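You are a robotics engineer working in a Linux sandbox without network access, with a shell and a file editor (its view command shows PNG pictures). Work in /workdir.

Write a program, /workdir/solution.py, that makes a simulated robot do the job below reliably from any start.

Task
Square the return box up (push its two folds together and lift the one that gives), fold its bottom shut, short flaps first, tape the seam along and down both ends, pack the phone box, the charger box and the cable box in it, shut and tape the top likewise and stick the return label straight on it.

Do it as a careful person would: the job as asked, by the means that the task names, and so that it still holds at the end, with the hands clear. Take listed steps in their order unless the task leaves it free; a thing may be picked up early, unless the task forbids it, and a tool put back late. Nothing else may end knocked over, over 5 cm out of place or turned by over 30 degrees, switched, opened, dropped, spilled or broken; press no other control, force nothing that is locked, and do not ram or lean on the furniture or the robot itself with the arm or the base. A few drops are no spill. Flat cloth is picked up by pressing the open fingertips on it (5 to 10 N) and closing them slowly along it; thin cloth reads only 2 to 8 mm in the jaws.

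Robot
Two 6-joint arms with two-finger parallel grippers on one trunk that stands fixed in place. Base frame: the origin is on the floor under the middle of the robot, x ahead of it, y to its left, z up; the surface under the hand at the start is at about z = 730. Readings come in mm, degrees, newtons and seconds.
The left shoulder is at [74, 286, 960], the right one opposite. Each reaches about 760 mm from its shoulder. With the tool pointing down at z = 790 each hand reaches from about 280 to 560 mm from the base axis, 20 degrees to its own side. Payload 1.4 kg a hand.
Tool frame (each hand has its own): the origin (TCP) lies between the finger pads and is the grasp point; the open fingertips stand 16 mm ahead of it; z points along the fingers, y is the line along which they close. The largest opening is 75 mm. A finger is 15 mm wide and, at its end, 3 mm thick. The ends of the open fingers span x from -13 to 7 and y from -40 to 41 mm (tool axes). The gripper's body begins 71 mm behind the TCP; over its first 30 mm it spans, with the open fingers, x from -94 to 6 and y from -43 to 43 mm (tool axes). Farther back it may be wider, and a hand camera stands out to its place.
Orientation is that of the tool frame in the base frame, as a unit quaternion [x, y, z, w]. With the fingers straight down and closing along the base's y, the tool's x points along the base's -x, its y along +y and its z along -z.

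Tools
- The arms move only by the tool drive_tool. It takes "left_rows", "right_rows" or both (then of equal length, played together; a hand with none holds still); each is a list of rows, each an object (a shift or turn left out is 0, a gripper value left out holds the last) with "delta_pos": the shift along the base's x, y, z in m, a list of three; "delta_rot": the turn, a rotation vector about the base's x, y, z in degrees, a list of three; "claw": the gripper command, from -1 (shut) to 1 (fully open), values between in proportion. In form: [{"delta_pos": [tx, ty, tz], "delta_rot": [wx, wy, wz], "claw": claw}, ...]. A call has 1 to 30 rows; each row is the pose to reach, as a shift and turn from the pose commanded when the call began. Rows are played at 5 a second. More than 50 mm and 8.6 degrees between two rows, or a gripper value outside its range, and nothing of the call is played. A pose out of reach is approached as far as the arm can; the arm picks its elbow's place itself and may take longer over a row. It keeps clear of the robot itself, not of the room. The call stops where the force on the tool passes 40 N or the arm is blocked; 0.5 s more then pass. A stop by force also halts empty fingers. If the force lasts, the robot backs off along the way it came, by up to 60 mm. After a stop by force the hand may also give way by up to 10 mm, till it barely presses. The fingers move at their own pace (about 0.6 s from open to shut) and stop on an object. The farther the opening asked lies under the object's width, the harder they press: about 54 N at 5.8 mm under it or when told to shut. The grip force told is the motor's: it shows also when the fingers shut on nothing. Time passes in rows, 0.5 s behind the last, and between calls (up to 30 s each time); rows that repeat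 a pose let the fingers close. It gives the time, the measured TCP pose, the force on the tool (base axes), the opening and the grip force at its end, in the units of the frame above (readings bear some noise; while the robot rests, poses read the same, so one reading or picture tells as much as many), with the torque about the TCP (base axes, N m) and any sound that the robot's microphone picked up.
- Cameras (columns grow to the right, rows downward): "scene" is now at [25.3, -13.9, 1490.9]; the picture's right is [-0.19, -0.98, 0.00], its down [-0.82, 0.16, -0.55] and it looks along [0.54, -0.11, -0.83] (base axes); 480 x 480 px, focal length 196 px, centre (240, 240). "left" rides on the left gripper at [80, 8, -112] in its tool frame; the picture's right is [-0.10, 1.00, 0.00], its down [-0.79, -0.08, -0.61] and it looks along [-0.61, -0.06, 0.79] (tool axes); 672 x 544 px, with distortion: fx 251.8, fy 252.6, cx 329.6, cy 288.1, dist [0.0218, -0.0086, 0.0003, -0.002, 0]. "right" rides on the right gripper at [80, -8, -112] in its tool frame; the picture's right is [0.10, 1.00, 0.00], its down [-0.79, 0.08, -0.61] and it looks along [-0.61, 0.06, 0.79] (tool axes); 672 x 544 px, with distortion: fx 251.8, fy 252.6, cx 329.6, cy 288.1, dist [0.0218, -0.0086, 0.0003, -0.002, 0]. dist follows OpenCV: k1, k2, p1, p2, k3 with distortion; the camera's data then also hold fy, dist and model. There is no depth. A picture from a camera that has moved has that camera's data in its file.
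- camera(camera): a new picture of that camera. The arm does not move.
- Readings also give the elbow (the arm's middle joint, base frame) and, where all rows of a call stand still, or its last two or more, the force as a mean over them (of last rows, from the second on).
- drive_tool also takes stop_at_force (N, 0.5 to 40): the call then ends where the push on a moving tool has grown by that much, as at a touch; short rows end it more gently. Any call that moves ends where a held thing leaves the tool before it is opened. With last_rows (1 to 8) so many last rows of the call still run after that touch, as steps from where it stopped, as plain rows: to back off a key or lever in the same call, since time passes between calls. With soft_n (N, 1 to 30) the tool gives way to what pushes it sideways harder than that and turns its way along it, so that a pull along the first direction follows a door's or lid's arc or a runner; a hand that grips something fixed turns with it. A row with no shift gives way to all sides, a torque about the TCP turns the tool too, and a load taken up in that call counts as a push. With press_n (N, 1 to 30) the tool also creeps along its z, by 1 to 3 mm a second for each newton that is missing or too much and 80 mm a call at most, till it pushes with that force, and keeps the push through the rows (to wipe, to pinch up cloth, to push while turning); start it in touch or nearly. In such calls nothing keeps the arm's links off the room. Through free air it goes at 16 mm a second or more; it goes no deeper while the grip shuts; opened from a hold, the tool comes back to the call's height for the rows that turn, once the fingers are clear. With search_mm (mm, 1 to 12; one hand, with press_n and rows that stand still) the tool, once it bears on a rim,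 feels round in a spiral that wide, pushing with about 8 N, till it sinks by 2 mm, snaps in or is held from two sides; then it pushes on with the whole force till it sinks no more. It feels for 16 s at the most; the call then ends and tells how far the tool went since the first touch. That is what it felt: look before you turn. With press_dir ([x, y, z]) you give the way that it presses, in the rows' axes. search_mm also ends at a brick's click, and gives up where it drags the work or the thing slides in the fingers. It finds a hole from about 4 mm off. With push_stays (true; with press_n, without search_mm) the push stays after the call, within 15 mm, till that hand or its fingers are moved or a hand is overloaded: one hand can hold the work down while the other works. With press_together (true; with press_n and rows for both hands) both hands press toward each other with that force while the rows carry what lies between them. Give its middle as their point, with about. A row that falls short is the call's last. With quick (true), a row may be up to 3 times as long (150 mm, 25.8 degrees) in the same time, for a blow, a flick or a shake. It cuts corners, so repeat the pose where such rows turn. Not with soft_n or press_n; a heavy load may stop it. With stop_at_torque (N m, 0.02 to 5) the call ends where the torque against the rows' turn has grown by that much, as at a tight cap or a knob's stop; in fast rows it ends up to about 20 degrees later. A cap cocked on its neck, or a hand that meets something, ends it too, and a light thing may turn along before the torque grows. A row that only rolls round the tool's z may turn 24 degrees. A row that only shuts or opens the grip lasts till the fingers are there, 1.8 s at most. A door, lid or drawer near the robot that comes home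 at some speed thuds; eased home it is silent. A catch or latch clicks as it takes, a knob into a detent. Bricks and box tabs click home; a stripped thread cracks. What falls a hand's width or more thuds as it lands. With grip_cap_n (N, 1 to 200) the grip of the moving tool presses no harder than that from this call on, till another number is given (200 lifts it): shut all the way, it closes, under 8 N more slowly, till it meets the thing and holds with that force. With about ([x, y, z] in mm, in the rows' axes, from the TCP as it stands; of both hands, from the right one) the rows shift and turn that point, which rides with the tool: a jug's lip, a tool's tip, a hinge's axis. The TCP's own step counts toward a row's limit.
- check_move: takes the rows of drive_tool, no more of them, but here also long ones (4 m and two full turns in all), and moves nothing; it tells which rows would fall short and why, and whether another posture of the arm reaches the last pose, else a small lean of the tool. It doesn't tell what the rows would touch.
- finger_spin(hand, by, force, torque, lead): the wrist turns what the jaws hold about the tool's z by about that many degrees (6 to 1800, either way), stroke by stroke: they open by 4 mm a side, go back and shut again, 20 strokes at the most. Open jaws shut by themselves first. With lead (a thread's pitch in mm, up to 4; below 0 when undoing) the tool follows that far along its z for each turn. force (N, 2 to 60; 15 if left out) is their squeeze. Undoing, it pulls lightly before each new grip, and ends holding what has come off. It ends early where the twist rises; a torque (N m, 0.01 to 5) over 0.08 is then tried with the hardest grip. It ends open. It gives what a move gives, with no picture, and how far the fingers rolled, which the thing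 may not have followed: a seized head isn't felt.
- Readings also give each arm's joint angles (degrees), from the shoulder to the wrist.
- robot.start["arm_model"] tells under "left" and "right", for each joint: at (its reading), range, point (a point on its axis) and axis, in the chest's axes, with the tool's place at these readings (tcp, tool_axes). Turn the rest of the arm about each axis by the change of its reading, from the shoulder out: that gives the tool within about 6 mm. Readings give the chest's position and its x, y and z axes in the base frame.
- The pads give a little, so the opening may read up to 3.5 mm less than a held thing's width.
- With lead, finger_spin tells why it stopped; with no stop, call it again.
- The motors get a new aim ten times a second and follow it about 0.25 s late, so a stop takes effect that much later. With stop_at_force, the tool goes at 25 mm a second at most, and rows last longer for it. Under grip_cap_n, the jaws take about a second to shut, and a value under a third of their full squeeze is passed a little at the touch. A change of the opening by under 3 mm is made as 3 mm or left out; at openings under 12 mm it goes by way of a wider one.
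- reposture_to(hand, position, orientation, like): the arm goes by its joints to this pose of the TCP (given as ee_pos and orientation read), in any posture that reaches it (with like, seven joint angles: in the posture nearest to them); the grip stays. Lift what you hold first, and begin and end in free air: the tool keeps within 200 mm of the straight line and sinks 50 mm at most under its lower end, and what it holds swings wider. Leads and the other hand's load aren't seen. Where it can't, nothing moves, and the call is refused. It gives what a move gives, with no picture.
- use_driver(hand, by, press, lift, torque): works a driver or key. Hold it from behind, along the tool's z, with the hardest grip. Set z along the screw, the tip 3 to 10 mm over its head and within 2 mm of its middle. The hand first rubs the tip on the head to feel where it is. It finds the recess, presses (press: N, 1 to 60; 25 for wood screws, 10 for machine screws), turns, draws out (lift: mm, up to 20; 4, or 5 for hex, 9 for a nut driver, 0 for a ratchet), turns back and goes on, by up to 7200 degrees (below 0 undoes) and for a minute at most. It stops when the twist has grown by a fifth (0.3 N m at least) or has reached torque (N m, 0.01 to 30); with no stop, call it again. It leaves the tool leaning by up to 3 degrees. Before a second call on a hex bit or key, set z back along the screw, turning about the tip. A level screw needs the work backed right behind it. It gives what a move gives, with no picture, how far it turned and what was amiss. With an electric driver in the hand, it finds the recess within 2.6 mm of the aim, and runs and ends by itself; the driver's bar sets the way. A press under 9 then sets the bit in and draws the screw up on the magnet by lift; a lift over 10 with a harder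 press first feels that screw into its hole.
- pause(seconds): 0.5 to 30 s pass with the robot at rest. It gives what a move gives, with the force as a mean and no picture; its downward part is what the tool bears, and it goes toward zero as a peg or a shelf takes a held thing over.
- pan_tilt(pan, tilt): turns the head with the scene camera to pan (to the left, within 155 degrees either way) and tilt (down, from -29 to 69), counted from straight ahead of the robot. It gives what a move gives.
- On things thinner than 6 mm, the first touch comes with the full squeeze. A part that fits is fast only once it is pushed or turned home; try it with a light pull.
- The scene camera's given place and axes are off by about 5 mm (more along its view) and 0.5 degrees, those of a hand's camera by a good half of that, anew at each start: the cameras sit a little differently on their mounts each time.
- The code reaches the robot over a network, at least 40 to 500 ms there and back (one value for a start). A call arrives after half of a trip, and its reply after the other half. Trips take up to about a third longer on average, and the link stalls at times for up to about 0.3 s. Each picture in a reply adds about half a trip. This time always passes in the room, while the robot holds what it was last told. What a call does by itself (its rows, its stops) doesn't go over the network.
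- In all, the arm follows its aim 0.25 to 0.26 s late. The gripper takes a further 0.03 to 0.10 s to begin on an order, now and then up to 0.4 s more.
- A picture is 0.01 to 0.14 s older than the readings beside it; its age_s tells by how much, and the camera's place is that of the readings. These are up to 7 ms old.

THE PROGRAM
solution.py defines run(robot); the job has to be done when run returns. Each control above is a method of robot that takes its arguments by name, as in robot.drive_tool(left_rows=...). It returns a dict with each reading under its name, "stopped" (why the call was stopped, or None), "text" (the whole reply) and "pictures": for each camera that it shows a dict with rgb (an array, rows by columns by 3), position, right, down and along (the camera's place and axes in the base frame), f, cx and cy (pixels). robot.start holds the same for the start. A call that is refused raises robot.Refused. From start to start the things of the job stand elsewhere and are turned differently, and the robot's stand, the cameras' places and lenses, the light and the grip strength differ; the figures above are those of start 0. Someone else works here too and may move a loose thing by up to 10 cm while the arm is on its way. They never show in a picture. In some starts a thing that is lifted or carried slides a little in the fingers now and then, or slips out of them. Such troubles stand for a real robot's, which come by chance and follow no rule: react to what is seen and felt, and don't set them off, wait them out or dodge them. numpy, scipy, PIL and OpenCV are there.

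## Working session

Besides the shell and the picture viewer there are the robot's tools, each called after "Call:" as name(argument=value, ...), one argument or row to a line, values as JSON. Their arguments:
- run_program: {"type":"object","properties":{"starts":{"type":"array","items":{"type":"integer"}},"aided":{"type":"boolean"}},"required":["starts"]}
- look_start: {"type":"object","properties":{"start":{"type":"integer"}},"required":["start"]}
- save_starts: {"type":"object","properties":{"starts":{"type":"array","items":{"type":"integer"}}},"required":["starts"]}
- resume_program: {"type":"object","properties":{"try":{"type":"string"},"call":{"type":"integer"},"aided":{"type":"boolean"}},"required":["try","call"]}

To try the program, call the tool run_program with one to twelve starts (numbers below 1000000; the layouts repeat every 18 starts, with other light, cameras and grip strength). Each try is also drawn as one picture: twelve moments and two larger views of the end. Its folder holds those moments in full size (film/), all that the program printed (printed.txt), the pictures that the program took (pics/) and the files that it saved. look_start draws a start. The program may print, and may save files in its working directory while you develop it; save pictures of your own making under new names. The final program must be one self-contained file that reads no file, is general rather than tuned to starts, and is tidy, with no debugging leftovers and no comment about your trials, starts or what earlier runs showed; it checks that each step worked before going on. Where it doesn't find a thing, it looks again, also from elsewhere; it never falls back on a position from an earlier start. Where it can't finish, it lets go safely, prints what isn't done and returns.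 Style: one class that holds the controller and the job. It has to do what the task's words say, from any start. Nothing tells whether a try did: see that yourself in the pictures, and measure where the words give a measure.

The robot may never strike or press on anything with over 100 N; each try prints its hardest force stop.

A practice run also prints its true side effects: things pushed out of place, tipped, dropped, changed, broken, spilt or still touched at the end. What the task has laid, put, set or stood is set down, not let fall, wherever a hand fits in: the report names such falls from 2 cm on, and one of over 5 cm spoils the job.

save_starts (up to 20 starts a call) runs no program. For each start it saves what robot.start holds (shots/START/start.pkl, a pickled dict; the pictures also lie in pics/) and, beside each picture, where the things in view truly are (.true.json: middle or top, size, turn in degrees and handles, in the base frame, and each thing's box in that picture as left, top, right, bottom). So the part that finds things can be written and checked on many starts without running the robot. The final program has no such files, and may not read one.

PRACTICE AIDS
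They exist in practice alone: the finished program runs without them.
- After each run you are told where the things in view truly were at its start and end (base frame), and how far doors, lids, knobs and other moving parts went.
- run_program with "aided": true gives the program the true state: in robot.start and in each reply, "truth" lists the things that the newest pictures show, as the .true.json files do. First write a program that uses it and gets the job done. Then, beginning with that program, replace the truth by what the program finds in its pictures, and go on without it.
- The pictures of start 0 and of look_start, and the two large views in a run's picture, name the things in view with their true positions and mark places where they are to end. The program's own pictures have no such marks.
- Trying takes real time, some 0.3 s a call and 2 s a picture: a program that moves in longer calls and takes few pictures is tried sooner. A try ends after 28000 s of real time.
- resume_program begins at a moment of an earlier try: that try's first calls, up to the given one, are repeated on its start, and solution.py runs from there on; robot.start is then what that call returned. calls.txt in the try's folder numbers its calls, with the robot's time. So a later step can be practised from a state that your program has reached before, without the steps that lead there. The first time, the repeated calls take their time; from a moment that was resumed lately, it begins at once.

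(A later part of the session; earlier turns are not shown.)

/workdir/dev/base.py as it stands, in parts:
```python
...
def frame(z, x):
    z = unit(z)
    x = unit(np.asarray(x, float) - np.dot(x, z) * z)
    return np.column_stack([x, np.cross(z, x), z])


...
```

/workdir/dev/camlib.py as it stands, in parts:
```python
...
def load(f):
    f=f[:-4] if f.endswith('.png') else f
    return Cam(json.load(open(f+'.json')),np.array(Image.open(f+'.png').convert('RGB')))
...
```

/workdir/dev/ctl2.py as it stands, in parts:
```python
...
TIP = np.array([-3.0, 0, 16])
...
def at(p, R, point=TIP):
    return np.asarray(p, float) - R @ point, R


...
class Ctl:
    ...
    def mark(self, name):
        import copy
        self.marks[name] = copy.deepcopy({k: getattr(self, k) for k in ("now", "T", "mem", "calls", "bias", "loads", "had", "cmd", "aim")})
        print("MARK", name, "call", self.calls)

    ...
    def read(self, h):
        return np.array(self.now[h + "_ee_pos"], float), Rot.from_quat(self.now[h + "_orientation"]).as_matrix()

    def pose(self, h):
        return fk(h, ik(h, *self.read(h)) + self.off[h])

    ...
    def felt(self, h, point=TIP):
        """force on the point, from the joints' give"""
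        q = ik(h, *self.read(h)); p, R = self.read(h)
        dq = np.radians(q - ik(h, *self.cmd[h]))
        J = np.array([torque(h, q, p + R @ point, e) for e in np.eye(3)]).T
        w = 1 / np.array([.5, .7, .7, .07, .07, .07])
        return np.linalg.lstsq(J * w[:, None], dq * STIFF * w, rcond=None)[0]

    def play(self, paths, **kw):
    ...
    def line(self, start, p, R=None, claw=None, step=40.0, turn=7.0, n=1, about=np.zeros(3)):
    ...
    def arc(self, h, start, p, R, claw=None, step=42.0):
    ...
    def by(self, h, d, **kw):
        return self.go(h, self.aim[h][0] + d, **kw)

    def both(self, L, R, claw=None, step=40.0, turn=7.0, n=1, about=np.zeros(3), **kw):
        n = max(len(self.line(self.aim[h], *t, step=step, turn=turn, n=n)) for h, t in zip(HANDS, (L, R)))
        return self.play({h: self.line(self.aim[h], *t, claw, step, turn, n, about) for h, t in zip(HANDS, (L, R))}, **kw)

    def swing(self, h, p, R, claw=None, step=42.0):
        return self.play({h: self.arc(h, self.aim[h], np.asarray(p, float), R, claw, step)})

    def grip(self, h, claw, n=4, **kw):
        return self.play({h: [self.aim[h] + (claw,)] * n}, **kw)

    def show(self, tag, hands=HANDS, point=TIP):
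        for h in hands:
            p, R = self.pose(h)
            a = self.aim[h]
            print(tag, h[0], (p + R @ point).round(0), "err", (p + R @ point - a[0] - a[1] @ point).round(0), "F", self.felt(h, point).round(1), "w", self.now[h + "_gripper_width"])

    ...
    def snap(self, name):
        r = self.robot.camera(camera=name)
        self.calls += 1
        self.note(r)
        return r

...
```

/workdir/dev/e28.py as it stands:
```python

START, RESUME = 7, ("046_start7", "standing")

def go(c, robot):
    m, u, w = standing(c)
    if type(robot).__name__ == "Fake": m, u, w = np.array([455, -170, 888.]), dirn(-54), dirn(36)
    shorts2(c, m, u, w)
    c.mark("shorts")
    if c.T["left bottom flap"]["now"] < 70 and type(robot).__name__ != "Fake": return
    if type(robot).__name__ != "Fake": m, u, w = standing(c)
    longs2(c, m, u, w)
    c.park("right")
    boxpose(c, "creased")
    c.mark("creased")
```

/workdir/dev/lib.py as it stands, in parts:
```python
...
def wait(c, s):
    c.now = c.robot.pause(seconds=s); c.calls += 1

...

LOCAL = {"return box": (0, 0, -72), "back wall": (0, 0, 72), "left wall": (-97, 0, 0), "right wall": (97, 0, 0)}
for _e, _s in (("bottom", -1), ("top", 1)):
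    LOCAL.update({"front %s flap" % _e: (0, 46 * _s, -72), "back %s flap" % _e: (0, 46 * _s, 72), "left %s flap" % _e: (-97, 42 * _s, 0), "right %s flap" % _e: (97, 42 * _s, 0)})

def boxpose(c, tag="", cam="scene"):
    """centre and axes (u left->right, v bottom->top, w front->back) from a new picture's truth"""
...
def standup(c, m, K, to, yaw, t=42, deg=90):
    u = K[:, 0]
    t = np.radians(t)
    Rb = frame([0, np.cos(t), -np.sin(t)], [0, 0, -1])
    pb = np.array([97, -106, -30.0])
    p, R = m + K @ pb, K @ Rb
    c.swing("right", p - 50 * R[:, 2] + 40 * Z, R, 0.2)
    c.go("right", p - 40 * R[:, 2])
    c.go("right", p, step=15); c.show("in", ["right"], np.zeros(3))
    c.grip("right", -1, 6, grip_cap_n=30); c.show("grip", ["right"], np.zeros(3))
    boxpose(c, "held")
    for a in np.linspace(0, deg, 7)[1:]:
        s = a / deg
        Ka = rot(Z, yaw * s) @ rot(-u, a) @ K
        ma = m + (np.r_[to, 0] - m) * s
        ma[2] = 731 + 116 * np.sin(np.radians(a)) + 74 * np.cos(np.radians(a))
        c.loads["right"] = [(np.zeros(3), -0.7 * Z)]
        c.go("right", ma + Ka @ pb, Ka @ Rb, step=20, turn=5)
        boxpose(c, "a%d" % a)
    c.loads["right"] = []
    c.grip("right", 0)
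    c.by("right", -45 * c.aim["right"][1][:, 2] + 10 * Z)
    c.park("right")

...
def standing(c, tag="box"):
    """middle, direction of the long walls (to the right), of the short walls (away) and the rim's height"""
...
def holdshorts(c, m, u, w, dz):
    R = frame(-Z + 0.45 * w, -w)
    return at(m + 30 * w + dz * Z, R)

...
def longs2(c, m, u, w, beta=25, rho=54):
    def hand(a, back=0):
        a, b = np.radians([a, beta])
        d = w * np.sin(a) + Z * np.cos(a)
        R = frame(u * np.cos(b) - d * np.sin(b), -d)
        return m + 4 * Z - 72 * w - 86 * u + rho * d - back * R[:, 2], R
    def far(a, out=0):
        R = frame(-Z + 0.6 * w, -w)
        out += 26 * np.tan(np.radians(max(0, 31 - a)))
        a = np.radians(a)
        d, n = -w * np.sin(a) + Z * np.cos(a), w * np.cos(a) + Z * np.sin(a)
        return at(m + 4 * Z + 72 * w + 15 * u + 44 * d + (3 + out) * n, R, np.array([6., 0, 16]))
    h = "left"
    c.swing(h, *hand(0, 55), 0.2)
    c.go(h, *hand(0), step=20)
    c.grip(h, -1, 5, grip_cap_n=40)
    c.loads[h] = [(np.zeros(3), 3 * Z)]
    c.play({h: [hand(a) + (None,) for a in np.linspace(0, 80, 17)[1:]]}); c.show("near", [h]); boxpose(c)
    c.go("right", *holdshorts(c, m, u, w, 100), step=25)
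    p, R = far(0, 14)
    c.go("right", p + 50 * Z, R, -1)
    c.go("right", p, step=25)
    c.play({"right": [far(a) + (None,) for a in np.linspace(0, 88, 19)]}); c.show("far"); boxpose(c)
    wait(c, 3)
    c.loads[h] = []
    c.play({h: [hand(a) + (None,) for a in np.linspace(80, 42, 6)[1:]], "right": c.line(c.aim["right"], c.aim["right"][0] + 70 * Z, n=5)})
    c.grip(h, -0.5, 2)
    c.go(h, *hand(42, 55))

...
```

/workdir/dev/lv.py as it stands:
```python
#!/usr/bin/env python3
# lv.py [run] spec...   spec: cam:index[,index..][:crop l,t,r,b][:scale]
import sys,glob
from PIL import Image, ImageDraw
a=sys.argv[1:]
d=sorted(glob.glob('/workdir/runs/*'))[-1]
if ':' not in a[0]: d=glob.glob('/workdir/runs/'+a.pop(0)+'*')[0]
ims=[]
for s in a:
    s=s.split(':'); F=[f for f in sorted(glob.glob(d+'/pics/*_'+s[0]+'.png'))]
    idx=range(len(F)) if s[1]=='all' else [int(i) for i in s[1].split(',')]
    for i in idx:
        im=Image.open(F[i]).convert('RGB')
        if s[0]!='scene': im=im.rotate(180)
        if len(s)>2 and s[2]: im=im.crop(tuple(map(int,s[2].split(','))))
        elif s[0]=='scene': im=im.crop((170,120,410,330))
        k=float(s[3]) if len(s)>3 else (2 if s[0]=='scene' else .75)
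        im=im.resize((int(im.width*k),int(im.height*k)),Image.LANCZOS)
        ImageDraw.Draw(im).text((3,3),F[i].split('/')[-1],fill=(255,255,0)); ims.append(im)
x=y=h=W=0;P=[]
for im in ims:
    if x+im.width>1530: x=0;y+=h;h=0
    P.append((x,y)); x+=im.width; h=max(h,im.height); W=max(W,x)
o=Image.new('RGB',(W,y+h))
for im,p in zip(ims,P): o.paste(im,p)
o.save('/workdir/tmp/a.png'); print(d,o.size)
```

```bash
cd /workdir/dev; cat >> lib.py <<'EOF'

def shorts2(c, m, u, w, rho=54):
    v = np.cross(Z, u)
    fake = type(c.robot).__name__ == "Fake"
    near = m - 72 * w
    R = frame(-Z + 0.2 * u, -u)
    p = near + 35 * u + 58 * Z
    c.swing("right", p + 45 * Z, R, 0.3)
    c.go("right", p, step=20)
    c.grip("right", -1, 5, grip_cap_n=200)
    m0 = near + 72 * v
    def left(a, out=0, rho=rho):
        a = np.radians(a)
        d, nn = u * np.sin(a) + Z * np.cos(a), -u * np.cos(a) + Z * np.sin(a)
        return at(m0 - 95 * u - 36 * v + rho * d + (6 + out) * nn, frame(-Z + 1.3 * u + 0.3 * v, -v)) + (-1,)
    L = left(0, 25)
    c.swing("left", L[0] + 40 * Z, L[1], -1)
    c.go("left", *left(0, 12)[:2], step=20)
    for a0, a1 in ((0, 35), (40, 65), (70, 110)):
        c.play({"left": [left(a, rho=np.interp(a, (60, 100), (rho, 40))) for a in np.arange(a0, a1 + 1, 5)]})
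        c.show("a%d" % a1); boxpose(c)
    c.grip("right", 0.3, 3)
    c.by("right", 45 * Z)
    if not fake: m, u, w = standing(c)
    def right(a, out=0):
        side = np.interp(a, (45, 90), (-15, 30))
        a = np.radians(a)
        d, n = -u * np.sin(a) + Z * np.cos(a), u * np.cos(a) + Z * np.sin(a)
        return at(m + 95 * u + side * w + rho * d + (3 + out) * n - 38 * u, frame(-Z + 0.45 * w, -w)) + (1,)
    R = right(0, 20)
    c.go("right", R[0] + 45 * Z, R[1], 1)
    c.go("right", R[0], step=20)
    for a0, a1 in ((0, 45), (50, 100)):
        c.play({"right": [right(a) for a in np.arange(a0, a1 + 1, 5)]})
        c.show("a%d" % a1); boxpose(c)
    c.go("left", c.aim["left"][0] - 60 * u + 70 * Z, step=25)
    c.go("right", *holdshorts(c, m, u, w, -6)); boxpose(c, "held")
EOF
./mk e28.py
```

```text
17 go:887 longs2:778 {'slab': 1}
calls 28 OK
```

Call:
resume_program(
  try="046_start7",
  call=82,
  aided=true,
)

```text
start 7: the program ran to its end; ended at 193 s after 24 calls; force stops 0; side effects: wc carton right bottom is still touched; wc carton back bottom is still touched; wc carton front bottom is still touched; picture: runs/049_start7/film.png
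truly, at the start (base frame, mm): return box middle [505.0, -211.0, 732.0], turned -106.0 degrees; phone box middle [645.0, 193.0, 745.0], turned 156.0 degrees; return box inside top [467.0, -199.0, 803.0], turned -106.0 degrees; charger box middle [359.0, 53.0, 747.0], turned -37.0 degrees; cable box middle [525.0, 16.0, 743.0], turned -146.0 degrees; return label middle [647.0, 22.0, 805.0], turned -92.0 degrees; return box front bottom flap middle [427.0, -188.0, 732.0], turned to 0.0 degrees (shut 90.0, open 0.0); return box left bottom flap middle [438.0, -165.0, 738.0], turned to 0.0 degrees (shut 90.0, open 0.0); return box back bottom flap middle [388.0, -322.0, 741.0], turned to 0.0 degrees (shut 90.0, open 0.0); return box left wall middle [512.0, -187.0, 738.0], turned to 2.0 degrees (shut 90.0, open 0.0); return box back wall middle [466.0, -345.0, 741.0], turned to 178.0 degrees (shut 90.0, open 0.0); return box left top flap middle [587.0, -209.0, 738.0], turned to 0.0 degrees (shut 90.0, open 0.0); return box front top flap middle [583.0, -234.0, 732.0], turned to 0.0 degrees (shut 90.0, open 0.0); return box back top flap middle [544.0, -368.0, 741.0], turned to 0.0 degrees (shut 90.0, open 0.0); label feeder middle [673.0, 21.0, 767.0], turned -92.0 degrees
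truly, at the end (base frame, mm): return box middle [373.0, -198.0, 846.0], turned -35.0 degrees; phone box middle [645.0, 193.0, 745.0], turned 156.0 degrees; charger box middle [302.0, 298.0, 747.0], turned 0.0 degrees; cable box middle [503.0, 304.0, 743.0], turned 89.0 degrees; return label middle [647.0, 22.0, 805.0], turned -92.0 degrees; return box right bottom flap middle [520.0, -233.0, 924.0], turned to 2.1 degrees (shut 90.0, open 0.0); return box back bottom flap middle [511.0, -158.0, 928.0], turned to -2.5 degrees (shut 90.0, open 0.0); return box left bottom flap middle [363.0, -124.0, 924.0], turned to 1.4 degrees (shut 90.0, open 0.0); return box right wall middle [520.0, -235.0, 846.0], turned to 49.5 degrees (shut 90.0, open 0.0); return box back wall middle [510.0, -159.0, 846.0], turned to 130.5 degrees (shut 90.0, open 0.0); return box front bottom flap middle [373.0, -198.0, 928.0], turned to 0.0 degrees (shut 90.0, open 0.0); return box left wall middle [363.0, -123.0, 846.0], turned to 49.5 degrees (shut 90.0, open 0.0); return box right top flap middle [520.0, -235.0, 769.0], turned to 0.1 degrees (shut 90.0, open 0.0); return box back top flap middle [509.0, -161.0, 765.0], turned to 3.2 degrees (shut 90.0, open 0.0); return box front top flap middle [373.0, -199.0, 765.0], turned to -0.5 degrees (shut 90.0, open 0.0); return box left top flap middle [363.0, -123.0, 769.0], turned to 0.0 degrees (shut 90.0, open 0.0)
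truly, parts that move: return box front bottom flap turns from 90 (shut) to 0 (open) degrees: 0 at the start, -0.8 to 0.1 on the way, 0 at the end; return box left bottom flap turns from 90 (shut) to 0 (open) degrees: 0 at the start, 0 to 5.9 on the way, 1.4 at the end; return box back bottom flap turns from 90 (shut) to 0 (open) degrees: 0 at the start, -2.5 to 1.3 on the way, -2.5 at the end; return box left wall turns from 90 (shut) to 0 (open) degrees: 2 at the start, 2 to 75.9 on the way, 49.5 at the end; return box back wall turns from 90 (shut) to 0 (open) degrees: 178 at the start, 104.1 to 178 on the way, 130.5 at the end; return box left top flap turns from 90 (shut) to 0 (open) degrees: 0 at the start, 0 to 0 on the way, 0 at the end; return box front top flap turns from 90 (shut) to 0 (open) degrees: 0 at the start, -0.5 to 1.1 on the way, -0.5 at the end; return box back top flap turns from 90 (shut) to 0 (open) degrees: 0 at the start, 0 to 3.2 on the way, 3.2 at the end
box #83 [ 446. -156.  846.] u az -59 el -1 v [ 0.01  0.02 -1.  ] walls 76 104 76 bot lrfb 0 0 0 1 top ? 0 0 ?
a35 l [366. -99. 929.] err [-0.  9. -7.] F [-1.6  3.5  1.1] w 0.0
a35 r [ 403. -217.  932.] err [1. 1. 1.] F [0.1 0.1 0.2] w 2.4
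 #90 [ 452. -178.  846.] u az -55 el -0 v [ 0.  0. -1.] walls 58 122 58 bot lrfb 6 0 -1 1 top 0 0 0 ?
a65 l [ 380. -112.  910.] err [ 2. 11. -5.] F [-2.2  5.2  2.1] w 0.0
a65 r [ 403. -219.  931.] err [ 1. -1.  0.] F [0.  0.  0.2] w 2.4
 #92 [ 451. -200.  846.] u az -55 el 0 v [ 0. -0. -1.] walls 42 138 42 bot lrfb 3 0 -1 1 top 0 0 0 ?
a110 l [ 382. -115.  886.] err [8. 3. 6.] F [-1.4  3.9  1.8] w 0.0
a110 r [ 402. -220.  931.] err [-0. -2.  1.] F [-0.  -0.1  0.3] w 2.4
 #94 [ 449. -205.  847.] u az -55 el 0 v [ 0. -0. -1.] walls 39 141 39 bot lrfb 2 0 0 1 top 0 0 1 1
box #97 [ 451. -206.  846.] u az -61 el -0 v [-0.  0. -1.] walls 62 118 62 bot lrfb 1 0 0 1 top 0 ? 1 1
a45 l [ 378. -117.  884.] err [3. 1. 5.] F [-2.   3.5  1.9] w 0.0
a45 r [ 462. -240.  938.] err [ 16. -15.  10.] F [ 1.  -2.9  1.9] w 74.7
 #101 [ 439. -200.  846.] u az -54 el -0 v [ 0.  0. -1.] walls 62 118 62 bot lrfb 1 8 0 -1 top 0 0 1 ?
a100 l [ 377. -116.  883.] err [3. 2. 3.] F [-2.2  3.8  2. ] w 0.0
a100 r [ 485. -213.  896.] err [ 3. -5. 14.] F [-2.7 -1.2  5.9] w 74.7
 #103 [ 442. -180.  846.] u az -35 el 0 v [ 0.  0. -1.] walls 49 131 49 bot lrfb 1 2 0 -2 top 0 0 0 ?
held #106 [ 441. -179.  846.] u az -36 el 0 v [ 0. -0. -1.] walls 50 130 50 bot lrfb 1 2 0 -2 top ? 0 0 3
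MARK shorts call 106
```

```bash
cd /workdir/dev; cat >> lib.py <<'EOF'

def shorts2(c, m, u, w, rho=54):
    v = np.cross(Z, u)
    fake = type(c.robot).__name__ == "Fake"
    near = m - 72 * w
    R = frame(-Z + 1.0 * u, -u)
    p = near - 45 * u + 60 * Z
    def hand(m, s, a, out=0, side=-10, rho=rho, w=v):
        a = np.radians(a)
        R = frame(-Z + 1.3 * u + 0.3 * v, -v) if s < 0 else frame(-Z - 0.15 * u + 0.45 * v, -v)
        d, nn = -s * u * np.sin(a) + Z * np.cos(a), s * u * np.cos(a) + Z * np.sin(a)
        return at(m + s * 95 * u + side * w + rho * d + (6 + out) * nn, R) + (-1,)
    P = hand(m, 1, 0, 25, -25, w=w)
    c.play({"left": c.arc("left", c.aim["left"], p - 50 * R[:, 2], R, 0.2), "right": c.arc("right", c.aim["right"], P[0] + 40 * Z, P[1], -1)})
    c.both((p, R), P[:2], step=20)
    c.grip("left", -1, 5, grip_cap_n=200)
    m0 = near + 72 * v
    for a0, a1 in ((0, 35), (40, 65), (70, 105)):
        c.play({"right": [hand(m0, 1, a, side=np.interp(a, (40, 80), (-25, 0))) for a in np.arange(a0, a1 + 1, 5)]})
        c.show("a%d" % a1); boxpose(c)
    c.grip("left", 0, 3)
    c.by("left", -45 * R[:, 2] + 10 * Z)
    if not fake: m, u, w = standing(c)
    v = np.cross(Z, u)
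    if c.T["left wall"]["now"] < 70 and not fake: return
    P = hand(m, -1, 0, 22, 0)
    c.go("left", P[0] + 45 * Z, P[1], -1)
    c.go("left", P[0], step=20)
    for a0, a1 in ((0, 45), (50, 100)):
        c.play({"left": [hand(m, -1, a, side=0) for a in np.arange(a0, a1 + 1, 5)]})
        c.show("a%d" % a1); boxpose(c)
    p, R = holdshorts(c, m, u, w, 4)
    c.both(hand(m, -1, 104, 0, -42, 36)[:2], (p + 38 * u, R), step=10)
    c.play({"right": [(p + 38 * u * (1 - k / 8), R, -1 + k / 4) for k in range(1, 9)]})
    c.go("right", *holdshorts(c, m, u, w, -6))
    c.go("left", c.aim["left"][0] - 60 * u + 70 * Z, step=25); boxpose(c, "held")
EOF
./mk e28.py
```

```text
17 go:923 longs2:778 {'slab': 1}
calls 28 OK
```

Call:
resume_program(
  try="046_start7",
  call=82,
  aided=true,
)

```text
start 7: the program crashed; ended at 177 s after 13 calls; force stops 0; side effects: wc carton right bottom is still touched; picture: runs/050_start7/film.png
truly, at the start (base frame, mm): return box middle [505.0, -211.0, 732.0], turned -106.0 degrees; phone box middle [645.0, 193.0, 745.0], turned 156.0 degrees; return box inside top [467.0, -199.0, 803.0], turned -106.0 degrees; charger box middle [359.0, 53.0, 747.0], turned -37.0 degrees; cable box middle [525.0, 16.0, 743.0], turned -146.0 degrees; return label middle [647.0, 22.0, 805.0], turned -92.0 degrees; return box front bottom flap middle [427.0, -188.0, 732.0], turned to 0.0 degrees (shut 90.0, open 0.0); return box left bottom flap middle [438.0, -165.0, 738.0], turned to 0.0 degrees (shut 90.0, open 0.0); return box back bottom flap middle [388.0, -322.0, 741.0], turned to 0.0 degrees (shut 90.0, open 0.0); return box left wall middle [512.0, -187.0, 738.0], turned to 2.0 degrees (shut 90.0, open 0.0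); return box back wall middle [466.0, -345.0, 741.0], turned to 178.0 degrees (shut 90.0, open 0.0); return box left top flap middle [587.0, -209.0, 738.0], turned to 0.0 degrees (shut 90.0, open 0.0); return box front top flap middle [583.0, -234.0, 732.0], turned to 0.0 degrees (shut 90.0, open 0.0); return box back top flap middle [544.0, -368.0, 741.0], turned to 0.0 degrees (shut 90.0, open 0.0); label feeder middle [673.0, 21.0, 767.0], turned -92.0 degrees
truly, at the end (base frame, mm): return box middle [322.0, -151.0, 846.0], turned -31.0 degrees; phone box middle [645.0, 193.0, 745.0], turned 156.0 degrees; return box inside top [359.0, -90.0, 886.0], turned -31.0 degrees; charger box middle [302.0, 298.0, 747.0], turned 0.0 degrees; cable box middle [503.0, 304.0, 743.0], turned 89.0 degrees; return label middle [647.0, 22.0, 805.0], turned -92.0 degrees; return box right bottom flap middle [458.0, -154.0, 924.0], turned to 1.3 degrees (shut 90.0, open 0.0); return box right wall middle [459.0, -155.0, 846.0], turned to 71.5 degrees (shut 90.0, open 0.0); return box front bottom flap middle [322.0, -152.0, 928.0], turned to -1.4 degrees (shut 90.0, open 0.0); return box left bottom flap middle [294.0, -55.0, 924.0], turned to 1.4 degrees (shut 90.0, open 0.0); return box back bottom flap middle [430.0, -58.0, 928.0], turned to 0.9 degrees (shut 90.0, open 0.0); return box right top flap middle [459.0, -155.0, 769.0], turned to 0.1 degrees (shut 90.0, open 0.0); return box back wall middle [431.0, -57.0, 846.0], turned to 108.5 degrees (shut 90.0, open 0.0); return box left wall middle [294.0, -54.0, 846.0], turned to 71.5 degrees (shut 90.0, open 0.0); return box back top flap middle [430.0, -58.0, 765.0], turned to 1.1 degrees (shut 90.0, open 0.0); return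 box front top flap middle [322.0, -151.0, 765.0], turned to 0.4 degrees (shut 90.0, open 0.0)
truly, parts that move: return box front bottom flap turns from 90 (shut) to 0 (open) degrees: 0 at the start, -2.8 to 0.1 on the way, -1.4 at the end; return box left bottom flap turns from 90 (shut) to 0 (open) degrees: 0 at the start, 0 to 1.4 on the way, 1.4 at the end; return box back bottom flap turns from 90 (shut) to 0 (open) degrees: 0 at the start, 0 to 1.3 on the way, 0.9 at the end; return box left wall turns from 90 (shut) to 0 (open) degrees: 2 at the start, 2 to 75.9 on the way, 71.5 at the end; return box back wall turns from 90 (shut) to 0 (open) degrees: 178 at the start, 104.1 to 178 on the way, 108.5 at the end; return box left top flap turns from 90 (shut) to 0 (open) degrees: 0 at the start, 0 to 0 on the way, 0 at the end; return box front top flap turns from 90 (shut) to 0 (open) degrees: 0 at the start, 0 to 0.4 on the way, 0.4 at the end; return box back top flap turns from 90 (shut) to 0 (open) degrees: 0 at the start, 0 to 1.1 on the way, 1.1 at the end
box #83 [ 446. -156.  846.] u az -59 el -1 v [ 0.01  0.02 -1.  ] walls 76 104 76 bot lrfb 0 0 0 1 top ? 0 0 ?
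a35 l [ 360. -159.  941.] err [1. 0. 2.] F [-0.2  1.2  0.7] w 0.0
a35 r [ 459. -214.  936.] err [ 3. -2.  0.] F [-0.4 -0.2  0.5] w 0.0
 #88 [ 406. -132.  846.] u az -48 el -1 v [-0.01  0.01 -1.  ] walls 74 106 74 bot lrfb 1 2 -1 1 top 0 0 0 ?
a65 l [ 360. -159.  941.] err [1. 0. 2.] F [-0.2  1.2  0.7] w 0.0
a65 r [ 460. -189.  922.] err [ 2. -2.  6.] F [-0.6 -0.7  2.4] w 0.0
 #90 [ 393. -106.  846.] u az -43 el -0 v [-0. -0. -1.] walls 73 107 73 bot lrfb 1 2 -1 1 top 0 0 0 ?
a105 l [ 361. -159.  941.] err [1. 0. 2.] F [-0.2  1.2  0.7] w 0.0
a105 r [ 464. -178.  890.] err [ 4. -3. 10.] F [-1.5 -1.4  4.4] w 0.0
 #92 [ 388. -100.  846.] u az -45 el -0 v [ 0.01  0.01 -1.  ] walls 73 107 73 bot lrfb 1 3 -2 1 top ? 0 0 1
box #95 [ 377. -103.  846.] u az -39 el -0 v [ 0.01  0.01 -1.  ] walls 72 108 72 bot lrfb 1 1 -1 1 top ? 0 0 1
Traceback (most recent call last):
  File "solution.py", line 326, in run
    go(c, robot)
    ~~^^^^^^^^^^
  File "solution.py", line 919, in go
    shorts2(c, m, u, w)
    ~~~~~~~^^^^^^^^^^^^
  File "solution.py", line 903, in shorts2
    c.go("left", P[0] + 45 * Z, P[1], -1)
    ~~~~^^^^^^^^^^^^^^^^^^^^^^^^^^^^^^^^^
  File "solution.py", line 272, in go
    return self.play({h: self.line(self.aim[h], p, R, claw, step, turn, n, about)}, **kw)
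           ~~~~~~~~~^^^^^^^^^^^^^^^^^^^^^^^^^^^^^^^^^^^^^^^^^^^^^^^^^^^^^^^^^^^^^^^^^^^^^
  File "solution.py", line 200, in play
    raise RuntimeError("out of reach %s %s %s" % (h, p, q))
RuntimeError: out of reach left [257.92 -39.61 996.27] [ 71.05  -8.3  126.46  23.   129.65 120.53]
```

```bash
cd /workdir/dev; python3 - <<'EOF'
import pickle
M=pickle.load(open('/workdir/runs/046_start7/marks.pkl','rb'))['standing']
for k,t in M['T'].items():
    if 'flap' in k or 'wall' in k or k=='return box': print(k,t.get('centre'),t.get('pivot'),t.get('axis'),t.get('now'))
EOF
./lv.py scene:-5,-4,-3,-2:190,130,370,290:2.1; ls ../runs/050_start7/film
```

```text
return box [379.0, -185.0, 846.0] None None None
front bottom flap [379.0, -185.0, 928.0] [379.0, -185.0, 892.0] [-0.59, 0.81, 0.0] 0.1
left bottom flap [389.0, -79.0, 924.0] [389.0, -79.0, 888.0] [0.93, 0.37, 0.0] 0.0
back bottom flap [511.0, -131.0, 928.0] [512.0, -131.0, 892.0] [0.59, -0.81, 0.0] 1.3
left wall [389.0, -79.0, 846.0] [455.0, -55.0, 846.0] [0.0, 0.0, 1.0] 75.9
back wall [512.0, -131.0, 846.0] [566.0, -209.0, 846.0] [0.0, 0.0, 1.0] 104.1
left top flap [500.0, 113.0, 804.0] [465.0, 116.0, 804.0] [0.01, 0.08, -1.0] 0.0
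front top flap [379.0, -185.0, 765.0] [379.0, -185.0, 801.0] [0.59, -0.81, 0.0] 0.0
back top flap [498.0, 11.0, 875.0] [462.0, 13.0, 875.0] [0.06, 1.0, 0.0] 0.0
right bottom flap [501.0, -237.0, 924.0] [501.0, -237.0, 888.0] [-0.93, -0.37, 0.0] 0.0
right wall [502.0, -237.0, 846.0] [436.0, -261.0, 846.0] [0.0, 0.0, 1.0] 75.9
right top flap [501.0, -237.0, 769.0] [501.0, -237.0, 805.0] [0.93, 0.37, 0.0] 0.1
/workdir/runs/050_start7 (1512, 336)
00_157s.png
01_158s.png
02_158s.png
03_158s.png
04_168s.png
05_168s.png
06_168s.png
07_171s.png
08_174s.png
09_177s.png
10_177s.png
11_177s.png
```

View /workdir/tmp/a.png

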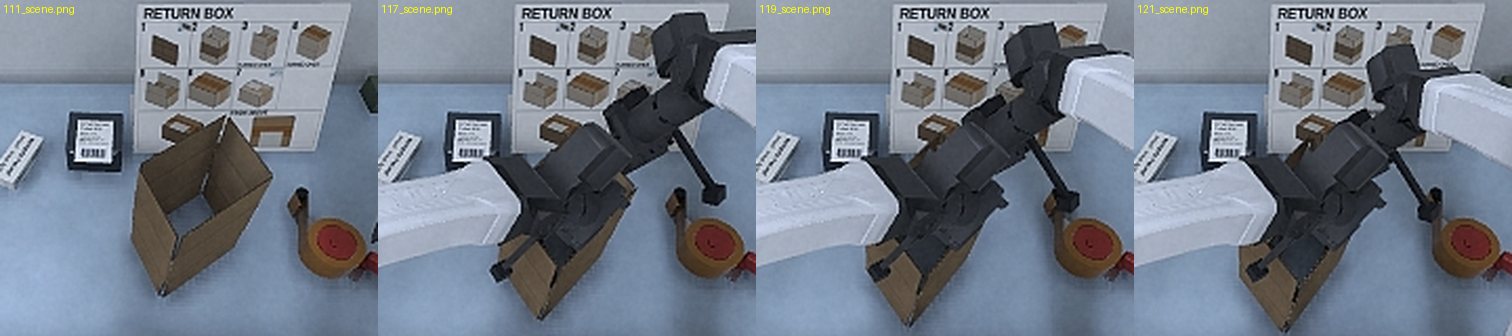

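```bash
cd /workdir/dev; python3 - <<'EOF'
s=open('lib.py').read()
s=s.replace("""    c.play({"left": c.arc("left", c.aim["left"], p - 50 * R[:, 2], R, 0.2), "right": c.arc("right", c.aim["right"], P[0] + 40 * Z, P[1], -1)})
    c.both((p, R), P[:2], step=20)
    c.grip("left", -1, 5, grip_cap_n=200)
""","""    c.play({"left": c.arc("left", c.aim["left"], p - 60 * R[:, 2] + 25 * Z, R, 0.2), "right": c.arc("right", c.aim["right"], P[0] + 60 * Z + 10 * u, P[1], -1)})
    boxpose(c, "over")
    c.go("left", p, step=20); boxpose(c, "in")
    c.grip("left", -1, 5, grip_cap_n=200); c.show("pinch", ["left"])
    if c.now["left_gripper_width"] < 0.3: return
    c.go("right", P[0], step=20)
""")
open('lib.py','w').write(s)
EOF
./mk e28.py
```

```text
1 go:922 shorts2:890 {'mr': 4}
4 go:926 longs2:778 {'slab': 12}
calls 15 OK
```

Call:
resume_program(
  try="046_start7",
  call=82,
  aided=true,
)

```text
start 7: the program ran to its end; ended at 198 s after 27 calls; force stops 0; side effects: wc carton front bottom is still touched; wc carton right bottom is still touched; picture: runs/051_start7/film.png
truly, at the start (base frame, mm): return box middle [505.0, -211.0, 732.0], turned -106.0 degrees; phone box middle [645.0, 193.0, 745.0], turned 156.0 degrees; return box inside top [467.0, -199.0, 803.0], turned -106.0 degrees; charger box middle [359.0, 53.0, 747.0], turned -37.0 degrees; cable box middle [525.0, 16.0, 743.0], turned -146.0 degrees; return label middle [647.0, 22.0, 805.0], turned -92.0 degrees; return box front bottom flap middle [427.0, -188.0, 732.0], turned to 0.0 degrees (shut 90.0, open 0.0); return box left bottom flap middle [438.0, -165.0, 738.0], turned to 0.0 degrees (shut 90.0, open 0.0); return box back bottom flap middle [388.0, -322.0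, 741.0], turned to 0.0 degrees (shut 90.0, open 0.0); return box left wall middle [512.0, -187.0, 738.0], turned to 2.0 degrees (shut 90.0, open 0.0); return box back wall middle [466.0, -345.0, 741.0], turned to 178.0 degrees (shut 90.0, open 0.0); return box left top flap middle [587.0, -209.0, 738.0], turned to 0.0 degrees (shut 90.0, open 0.0); return box front top flap middle [583.0, -234.0, 732.0], turned to 0.0 degrees (shut 90.0, open 0.0); return box back top flap middle [544.0, -368.0, 741.0], turned to 0.0 degrees (shut 90.0, open 0.0); label feeder middle [673.0, 21.0, 767.0], turned -92.0 degrees
truly, at the end (base frame, mm): return box middle [310.0, -194.0, 848.0], turned 57.0 degrees; phone box middle [645.0, 193.0, 745.0], turned 156.0 degrees; return box inside top [249.0, -154.0, 885.0], turned 57.0 degrees; charger box middle [302.0, 298.0, 747.0], turned 0.0 degrees; cable box middle [503.0, 304.0, 743.0], turned 89.0 degrees; return label middle [647.0, 22.0, 805.0], turned -92.0 degrees; return box back bottom flap middle [334.0, -53.0, 928.0], turned to -4.8 degrees (shut 90.0, open 0.0); return box right bottom flap middle [372.0, -43.0, 925.0], turned to 6.0 degrees (shut 90.0, open 0.0); return box right wall middle [379.0, -45.0, 848.0], turned to 19.5 degrees (shut 90.0, open 0.0); return box back wall middle [340.0, -56.0, 847.0], turned to 160.5 degrees (shut 90.0, open 0.0); return box front bottom flap middle [306.0, -192.0, 929.0], turned to 1.4 degrees (shut 90.0, open 0.0); return box back top flap middle [344.0, -57.0, 766.0], turned to 1.4 degrees (shut 90.0, open 0.0); return box left bottom flap middle [268.0, -203.0, 924.0], turned to -0.1 degrees (shut 90.0, open 0.0); return box left wall middle [271.0, -204.0, 847.0], turned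 to 19.5 degrees (shut 90.0, open 0.0); return box left top flap middle [274.0, -205.0, 769.0], turned to 0.0 degrees (shut 90.0, open 0.0); label feeder middle [673.0, 21.0, 767.0], turned -92.0 degrees
truly, parts that move: return box front bottom flap turns from 90 (shut) to 0 (open) degrees: 0 at the start, -1.7 to 1.4 on the way, 1.4 at the end; return box left bottom flap turns from 90 (shut) to 0 (open) degrees: 0 at the start, -0.1 to 1.5 on the way, -0.1 at the end; return box back bottom flap turns from 90 (shut) to 0 (open) degrees: 0 at the start, -8.1 to 1.3 on the way, -4.8 at the end; return box left wall turns from 90 (shut) to 0 (open) degrees: 2 at the start, 2 to 99.9 on the way, 19.5 at the end; return box back wall turns from 90 (shut) to 0 (open) degrees: 178 at the start, 80.1 to 178 on the way, 160.5 at the end; return box left top flap turns from 90 (shut) to 0 (open) degrees: 0 at the start, 0 to 0 on the way, 0 at the end; return box front top flap turns from 90 (shut) to 0 (open) degrees: 0 at the start, -2.7 to 0.1 on the way, 0.1 at the end; return box back top flap turns from 90 (shut) to 0 (open) degrees: 0 at the start, -1.2 to 2.3 on the way, 1.4 at the end
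box #83 [ 446. -156.  846.] u az -59 el -1 v [ 0.01  0.02 -1.  ] walls 76 104 76 bot lrfb 0 0 0 1 top ? 0 0 ?
over #85 [ 445. -158.  846.] u az -59 el 0 v [-0. -0. -1.] walls 76 104 76 bot lrfb 0 0 0 1 top 0 0 0 1
in #87 [ 445. -158.  846.] u az -59 el 0 v [-0. -0. -1.] walls 76 104 76 bot lrfb 0 0 0 1 top 0 0 0 1
pinch l [ 359. -158.  939.] err [-1.  1.  0.] F [-0.3  1.2  0.6] w 2.4
a35 l [ 359. -158.  939.] err [-1.  1.  0.] F [-0.3  1.2  0.6] w 2.4
a35 r [ 472. -230.  941.] err [ 15. -18.   5.] F [ 0.6 -3.1  1.7] w 0.0
 #91 [ 435. -143.  847.] u az -54 el -0 v [-0.  0. -1.] walls 90 90 90 bot lrfb 0 10 0 1 top 0 0 0 1
a65 l [ 361. -156.  939.] err [2. 4. 0.] F [0.3 1.7 0.8] w 2.7
a65 r [ 480. -213.  932.] err [ 22. -26.  15.] F [ 0.6 -5.3  5.1] w 0.0
 #93 [ 435. -134.  846.] u az -51 el -0 v [-0.  0. -1.] walls 95 85 95 bot lrfb 0 17 -1 1 top 0 0 -2 2
a105 l [ 362. -155.  939.] err [3. 4. 0.] F [0.2 2.1 0.8] w 2.7
a105 r [ 496. -195.  911.] err [ 35. -19.  31.] F [ 0.3 -4.9  8.7] w 0.0
 #95 [ 432. -128.  846.] u az -49 el -0 v [-0.  0. -1.] walls 100 80 100 bot lrfb 0 24 -2 1 top 0 0 -3 2
box #98 [ 404. -100.  846.] u az -57 el -0 v [ 0.  0. -1.] walls 88 92 88 bot lrfb 0 10 -1 1 top 0 0 -1 1
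a45 l [364. -43. 922.] err [-5.  7. -9.] F [-2.9  4.   1.5] w 0.0
a45 r [ 471. -178.  890.] err [11. -3. 11.] F [ 0.2 -1.2  3.2] w 0.0
 #102 [ 376. -130.  846.] u az -32 el 0 v [ 0.  0. -1.] walls 62 118 62 bot lrfb 2 12 -1 -3 top 0 0 ? 1
a100 l [385. -65. 888.] err [3. 1. 4.] F [-2.1  3.6  1.5] w 0.0
a100 r [ 471. -178.  890.] err [11. -2. 11.] F [ 0.2 -1.1  3.2] w 0.0
 #104 [ 372. -137.  846.] u az -28 el -0 v [ 0.  0. -1.] walls 57 123 57 bot lrfb 1 11 -1 -4 top 0 0 ? 0
held #109 [ 325. -125.  848.] u az 56 el 0 v [ 0.03 -0.02 -1.  ] walls 20 160 20 bot lrfb 0 6 1 -5 top ? 0 0 1
MARK shorts call 109
```

```bash
cd /workdir/dev; python3 - <<'EOF'
s=open('lib.py').read()
i=s.index('def shorts2'); 
import re
# drop all older versions of shorts2
parts=re.split(r'\n(?=def )',s)
parts=[p for p in parts if not re.match(r'def (shorts2|flip|slide|standup|longs|body|can)\(',p) ]
s='\n'.join(parts)
if 'LOCAL = ' not in s:
    s+='''
LOCAL = {"return box": (0, 0, -72), "back wall": (0, 0, 72), "left wall": (-97, 0, 0), "right wall": (97, 0, 0)}
for _e, _s in (("bottom", -1), ("top", 1)):
    LOCAL.update({"front %s flap" % _e: (0, 46 * _s, -72), "back %s flap" % _e: (0, 46 * _s, 72), "left %s flap" % _e: (-97, 42 * _s, 0), "right %s flap" % _e: (97, 42 * _s, 0)})
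'''
s+='''

def shorts2(c, m, u, w, rho=56, N=4.0, end="bottom"):
    v = np.cross(Z, u)
    fake = type(c.robot).__name__ == "Fake"
    def hand(s, a, out=0, side=-38, rho=rho, N=0, shift=0):
        a = np.radians(a)
        R = frame(-Z + 1.3 * u + 0.3 * v, -v) if s < 0 else frame(-Z - 0.15 * u * (shift == 0) + (0.45 if shift else 0.3) * v, -v)
        d, nn = -s * u * np.sin(a) + Z * np.cos(a), s * u * np.cos(a) + Z * np.sin(a)
        return at(m + (s * 95 - shift) * u + side * v + rho * d + (5 + out) * nn, R) + (1 if shift else -1, [(TIP, N * nn)])
    def fold(h, s, spans, **k):
        for a0, a1 in spans:
            c.play({h: [hand(s, a, N=N * min(1, a / 20), **k) for a in np.arange(a0, a1 + 1, 5)]})
            c.show("a%d" % a1); boxpose(c)
    near = m - 72 * w
    m = near + 72 * v
    R = frame(-Z + 1.0 * u, -u)
    p = near - 45 * u + 58 * Z
    P = hand(1, 0, 25)
    c.play({"left": c.arc("left", c.aim["left"], p - 60 * R[:, 2] + 25 * Z, R, 0.2), "right": c.arc("right", c.aim["right"], P[0] + 60 * Z + 10 * u, P[1], -1)})
    c.go("left", p, step=20)
    c.grip("left", -1, 5, grip_cap_n=200)
    if c.now["left_gripper_width"] < 0.3: return
    c.go("right", P[0], step=20)
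    fold("right", 1, ((0, 35), (40, 65), (70, 105)))
    c.play({"right": [hand(1, a) for a in (100, 85, 70, 55)]})
    c.by("right", 50 * Z + 20 * u)
    c.grip("left", 0, 3)
    c.by("left", -60 * R[:, 2] + 25 * Z)
    if not fake: m, u, w = standing(c)
    if c.T["right %s flap" % end]["now"] < 30 and not fake: return
    c.mark("one")
    near = m - 72 * w
    v = np.cross(Z, u)
    m = near + 72 * v
    R = frame(-Z + 0.2 * u, -u)
    p = near + 45 * u + 58 * Z
    P = hand(-1, 0, 25)
    c.play({"left": c.line(c.aim["left"], P[0] + 50 * Z, P[1], -1), "right": c.line(c.aim["right"], p + 60 * Z, R, 0.2)})
    c.both(P[:2], (p, R), step=20)
    c.grip("right", -1, 5)
    fold("left", -1, ((0, 35), (40, 65), (70, 100)))
    c.play({"left": [hand(-1, 100, rho=r, side=-42, N=N * rho / r) for r in (50, 44, 38)]})
    c.grip("right", 0, 3)
    c.by("right", 55 * Z)
    if not fake: m, u, w = standing(c)
    v = np.cross(Z, u)
    P = hand(1, 30, 10, 30, shift=38)
    c.go("right", P[0] + 45 * Z, P[1], 1)
    c.play({"right": [hand(1, a, side=30, shift=38, N=N * np.interp(a, (50, 100), (0, .8))) for a in np.arange(35, 101, 5)]})
    c.loads["left"] = []; c.loads["right"] = [(TIP, 1.6 * N * Z)]
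    c.both((c.aim["left"][0] - 60 * u + 70 * Z, c.aim["left"][1]), holdshorts(c, m, u, w, -2), step=15); c.show("held", ["right"]); boxpose(c, "held")
'''
open('lib.py','w').write(s)
s=open('lib.py').read()
s=s.replace('''    c.go("right", *holdshorts(c, m, u, w, 100), step=25)
    p, R = far''','''    c.loads["right"] = []
    c.go("right", *holdshorts(c, m, u, w, 100), step=25)
    p, R = far''').replace('''c.play({"right": [far(a) + (None,) for a in np.linspace(0, 88, 19)]}); c.show("far"); boxpose(c)
    wait(c, 3)
    c.loads[h] = []''','''c.play({"right": [far(a) + (None, [(TIP, 5 * min(1, a / 20) * (w * np.cos(np.radians(a)) + Z * np.sin(np.radians(a))))]) for a in np.linspace(0, 85, 18)]}); c.show("far"); boxpose(c)
    wait(c, 3)
    c.loads = {"left": [], "right": []}''')
open('lib.py','w').write(s)
EOF
./mk e28.py
```

```text
calls 0 orkdir/solution.py", line 326, in run
    go(c, robot)
    ~~^^^^^^^^^^
  File "/workdir/solution.py", line 734, in go
    shorts2(c, m, u, w)
    ~~~~~~~^^^^^^^^^^^^
  File "/workdir/solution.py", line 695, in shorts2
    c.play({"left": c.arc("left", c.aim["left"], p - 60 * R[:, 2] + 25 * Z, R, 0.2), "right": c.arc("right", c.aim["right"], P[0] + 60 * Z + 10 * u, P[1], -1)})
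                                                                                              ~~~~~^^^^^^^^^^^^^^^^^^^^^^^^^^^^^^^^^^^^^^^^^^^^^^^^^^^^^^^^^^^
  File "/workdir/solution.py", line 263, in arc
    raise RuntimeError("out of reach %s %s" % (h, p))
RuntimeError: out of reach right [ 498.86 -307.66 1018.33]
```

```bash
cd /workdir/dev; sed -i 's/(0.45 if shift else 0.3) \* v/0.45 * v/' lib.py; ./mk e28.py; sed -i 's/    if c.now\["left_gripper_width"\] < 0.3: return/    if c.now["left_gripper_width"] < 0.3 and not fake: return/' lib.py; ./mk e28.py
```

```text
1 go:734 shorts2:695 {'mr': 5}
4 go:738 longs2:656 {'slab': 12}
calls 15 OK
1 go:734 shorts2:695 {'mr': 5}
12 go:734 shorts2:714 {'mr': 7}
18 go:734 shorts2:718 {'slab': 3}
20 go:734 shorts2:720 go:272 {'mr': 8}
23 go:734 shorts2:727 {'slab': 7}
24 go:738 longs2:656 {'slab': 2}
27 go:738 longs2:660 {'apart': 14}
calls 35 OK
```

Call:
resume_program(
  try="046_start7",
  call=82,
  aided=true,
)

```text
start 7: the program ran to its end; ended at 182 s after 16 calls; force stops 0; side effects: none; picture: runs/052_start7/film.png
truly, at the start (base frame, mm): return box middle [505.0, -211.0, 732.0], turned -106.0 degrees; phone box middle [645.0, 193.0, 745.0], turned 156.0 degrees; return box inside top [467.0, -199.0, 803.0], turned -106.0 degrees; charger box middle [359.0, 53.0, 747.0], turned -37.0 degrees; cable box middle [525.0, 16.0, 743.0], turned -146.0 degrees; return label middle [647.0, 22.0, 805.0], turned -92.0 degrees; return box front bottom flap middle [427.0, -188.0, 732.0], turned to 0.0 degrees (shut 90.0, open 0.0); return box left bottom flap middle [438.0, -165.0, 738.0], turned to 0.0 degrees (shut 90.0, open 0.0); return box back bottom flap middle [388.0,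 -322.0, 741.0], turned to 0.0 degrees (shut 90.0, open 0.0); return box left wall middle [512.0, -187.0, 738.0], turned to 2.0 degrees (shut 90.0, open 0.0); return box back wall middle [466.0, -345.0, 741.0], turned to 178.0 degrees (shut 90.0, open 0.0); return box left top flap middle [587.0, -209.0, 738.0], turned to 0.0 degrees (shut 90.0, open 0.0); return box front top flap middle [583.0, -234.0, 732.0], turned to 0.0 degrees (shut 90.0, open 0.0); return box back top flap middle [544.0, -368.0, 741.0], turned to 0.0 degrees (shut 90.0, open 0.0); label feeder middle [673.0, 21.0, 767.0], turned -92.0 degrees
truly, at the end (base frame, mm): return box middle [375.0, -186.0, 846.0], turned -54.0 degrees; phone box middle [645.0, 193.0, 745.0], turned 156.0 degrees; charger box middle [302.0, 298.0, 747.0], turned 0.0 degrees; cable box middle [503.0, 304.0, 743.0], turned 89.0 degrees; return label middle [647.0, 22.0, 805.0], turned -92.0 degrees; return box right bottom flap middle [488.0, -219.0, 923.0], turned to 12.0 degrees (shut 90.0, open 0.0); return box front bottom flap middle [375.0, -187.0, 928.0], turned to -0.7 degrees (shut 90.0, open 0.0); return box left bottom flap middle [378.0, -69.0, 924.0], turned to 0.0 degrees (shut 90.0, open 0.0); return box back bottom flap middle [495.0, -108.0, 928.0], turned to 1.2 degrees (shut 90.0, open 0.0); return box right wall middle [492.0, -225.0, 846.0], turned to 87.0 degrees (shut 90.0, open 0.0); return box left wall middle [378.0, -69.0, 846.0], turned to 87.0 degrees (shut 90.0, open 0.0); return box back wall middle [495.0, -108.0, 846.0], turned to 93.0 degrees (shut 90.0, open 0.0); return box right top flap middle [492.0, -225.0, 769.0], turned to 0.1 degrees (shut 90.0, open 0.0); return box front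 top flap middle [375.0, -186.0, 765.0], turned to 0.4 degrees (shut 90.0, open 0.0); return box left top flap middle [378.0, -69.0, 769.0], turned to 0.0 degrees (shut 90.0, open 0.0); return box back top flap middle [495.0, -108.0, 765.0], turned to 0.7 degrees (shut 90.0, open 0.0)
truly, parts that move: return box front bottom flap turns from 90 (shut) to 0 (open) degrees: 0 at the start, -1 to 0.1 on the way, -0.7 at the end; return box left bottom flap turns from 90 (shut) to 0 (open) degrees: 0 at the start, 0 to 0 on the way, 0 at the end; return box back bottom flap turns from 90 (shut) to 0 (open) degrees: 0 at the start, 0 to 1.3 on the way, 1.2 at the end; return box left wall turns from 90 (shut) to 0 (open) degrees: 2 at the start, 2 to 98 on the way, 87 at the end; return box back wall turns from 90 (shut) to 0 (open) degrees: 178 at the start, 82 to 178 on the way, 93 at the end; return box left top flap turns from 90 (shut) to 0 (open) degrees: 0 at the start, 0 to 0 on the way, 0 at the end; return box front top flap turns from 90 (shut) to 0 (open) degrees: 0 at the start, -0.5 to 0.4 on the way, 0.4 at the end; return box back top flap turns from 90 (shut) to 0 (open) degrees: 0 at the start, 0 to 1.3 on the way, 0.7 at the end
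box #83 [ 446. -156.  846.] u az -59 el -1 v [ 0.01  0.02 -1.  ] walls 76 104 76 bot lrfb 0 0 0 1 top ? 0 0 ?
a35 l [ 359. -159.  938.] err [-0.  1.  1.] F [-0.3  1.2  0.6] w 2.4
a35 r [ 449. -227.  938.] err [ 4. -8.  1.] F [ 1.2 -4.1  3.4] w 0.0
 #89 [ 430. -137.  846.] u az -51 el 0 v [ 0.  0. -1.] walls 97 83 97 bot lrfb 0 26 0 1 top 0 0 0 1
a65 l [ 359. -158.  938.] err [-0.  1.  1.] F [-0.3  1.3  0.6] w 2.4
a65 r [ 457. -223.  926.] err [ 24. -21.  10.] F [ 2.2 -5.3  6.3] w 0.0
 #91 [ 430. -137.  846.] u az -51 el 0 v [-0. -0. -1.] walls 97 83 97 bot lrfb 0 28 -1 1 top 0 0 0 1
a105 l [ 359. -158.  938.] err [-0.  1.  1.] F [-0.3  1.3  0.7] w 2.4
a105 r [ 474. -224.  903.] err [ 45. -28.  24.] F [ 1.7 -4.9  9.3] w 0.0
 #93 [ 430. -136.  846.] u az -51 el 0 v [ 0. -0. -1.] walls 97 83 97 bot lrfb 0 27 -1 1 top 0 0 0 1
box #98 [ 435. -147.  846.] u az -55 el 0 v [-0. -0. -1.] walls 87 93 87 bot lrfb 0 12 -1 1 top 0 0 0 1
MARK shorts call 98
```

```bash
cd /workdir/dev; cat > e29.py <<'EOF'

START, RESUME = 7, ("046_start7", "standing")

def go(c, robot):
    m, u, w = standing(c)
    v = np.cross(Z, u)
    fake = type(c.robot).__name__ == "Fake"
    near = m - 72 * w
    m = near + 72 * v
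    def hand(s, a, out=0, side=-48, rho=58, N=0):
        a = np.radians(a)
        R = frame(-Z - 0.0 * u + t * v, -v)
        d, nn = -s * u * np.sin(a) + Z * np.cos(a), s * u * np.cos(a) + Z * np.sin(a)
        return at(m + s * 95 * u + side * v + rho * d + (5 + out) * nn, R) + (-1, [(TIP, N * nn)])
    R = frame(-Z + 1.0 * u, -u)
    p = near - 45 * u + 58 * Z
    t = .45
    P = hand(1, 0, 20)
    c.play({"left": c.arc("left", c.aim["left"], p - 60 * R[:, 2] + 25 * Z, R, 0.2), "right": c.arc("right", c.aim["right"], P[0] + 50 * Z + 10 * u, P[1], -1)})
    c.go("left", p, step=20)
    c.grip("left", -1, 5, grip_cap_n=200)
    t = .15
    c.go("right", *hand(1, 0, 15)[:2], step=20)
    c.mark("anchored")
    for a, N in ((5, 1), (10, 2), (15, 3), (20, 4), (25, 5), (30, 5), (35, 6), (40, 7), (50, 7), (60, 7), (70, 6), (80, 5), (90, 4), (100, 4)):
        c.play({"right": [hand(1, a, N=N)] * 3})
        boxpose(c, "") if 0 else c.snap("scene")
        T = c.T
        q = c.pose("right"); q = q[0] + q[1] @ TIP
        piv = np.array(T["right bottom flap"]["pivot"]); F = c.felt("right")
        print(a, N, "flap", T["right bottom flap"]["now"], "wall", T["left wall"]["now"], "near", T["front bottom flap"]["now"], "yaw", T["return box"]["yaw"], "tip", np.round([(q - m) @ u, (q - m) @ v, q[2] - m[2]]), "F", np.round([F @ u, F @ v, F[2]], 1))
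EOF
./mk e29.py
```

```text
calls 18 OK
```

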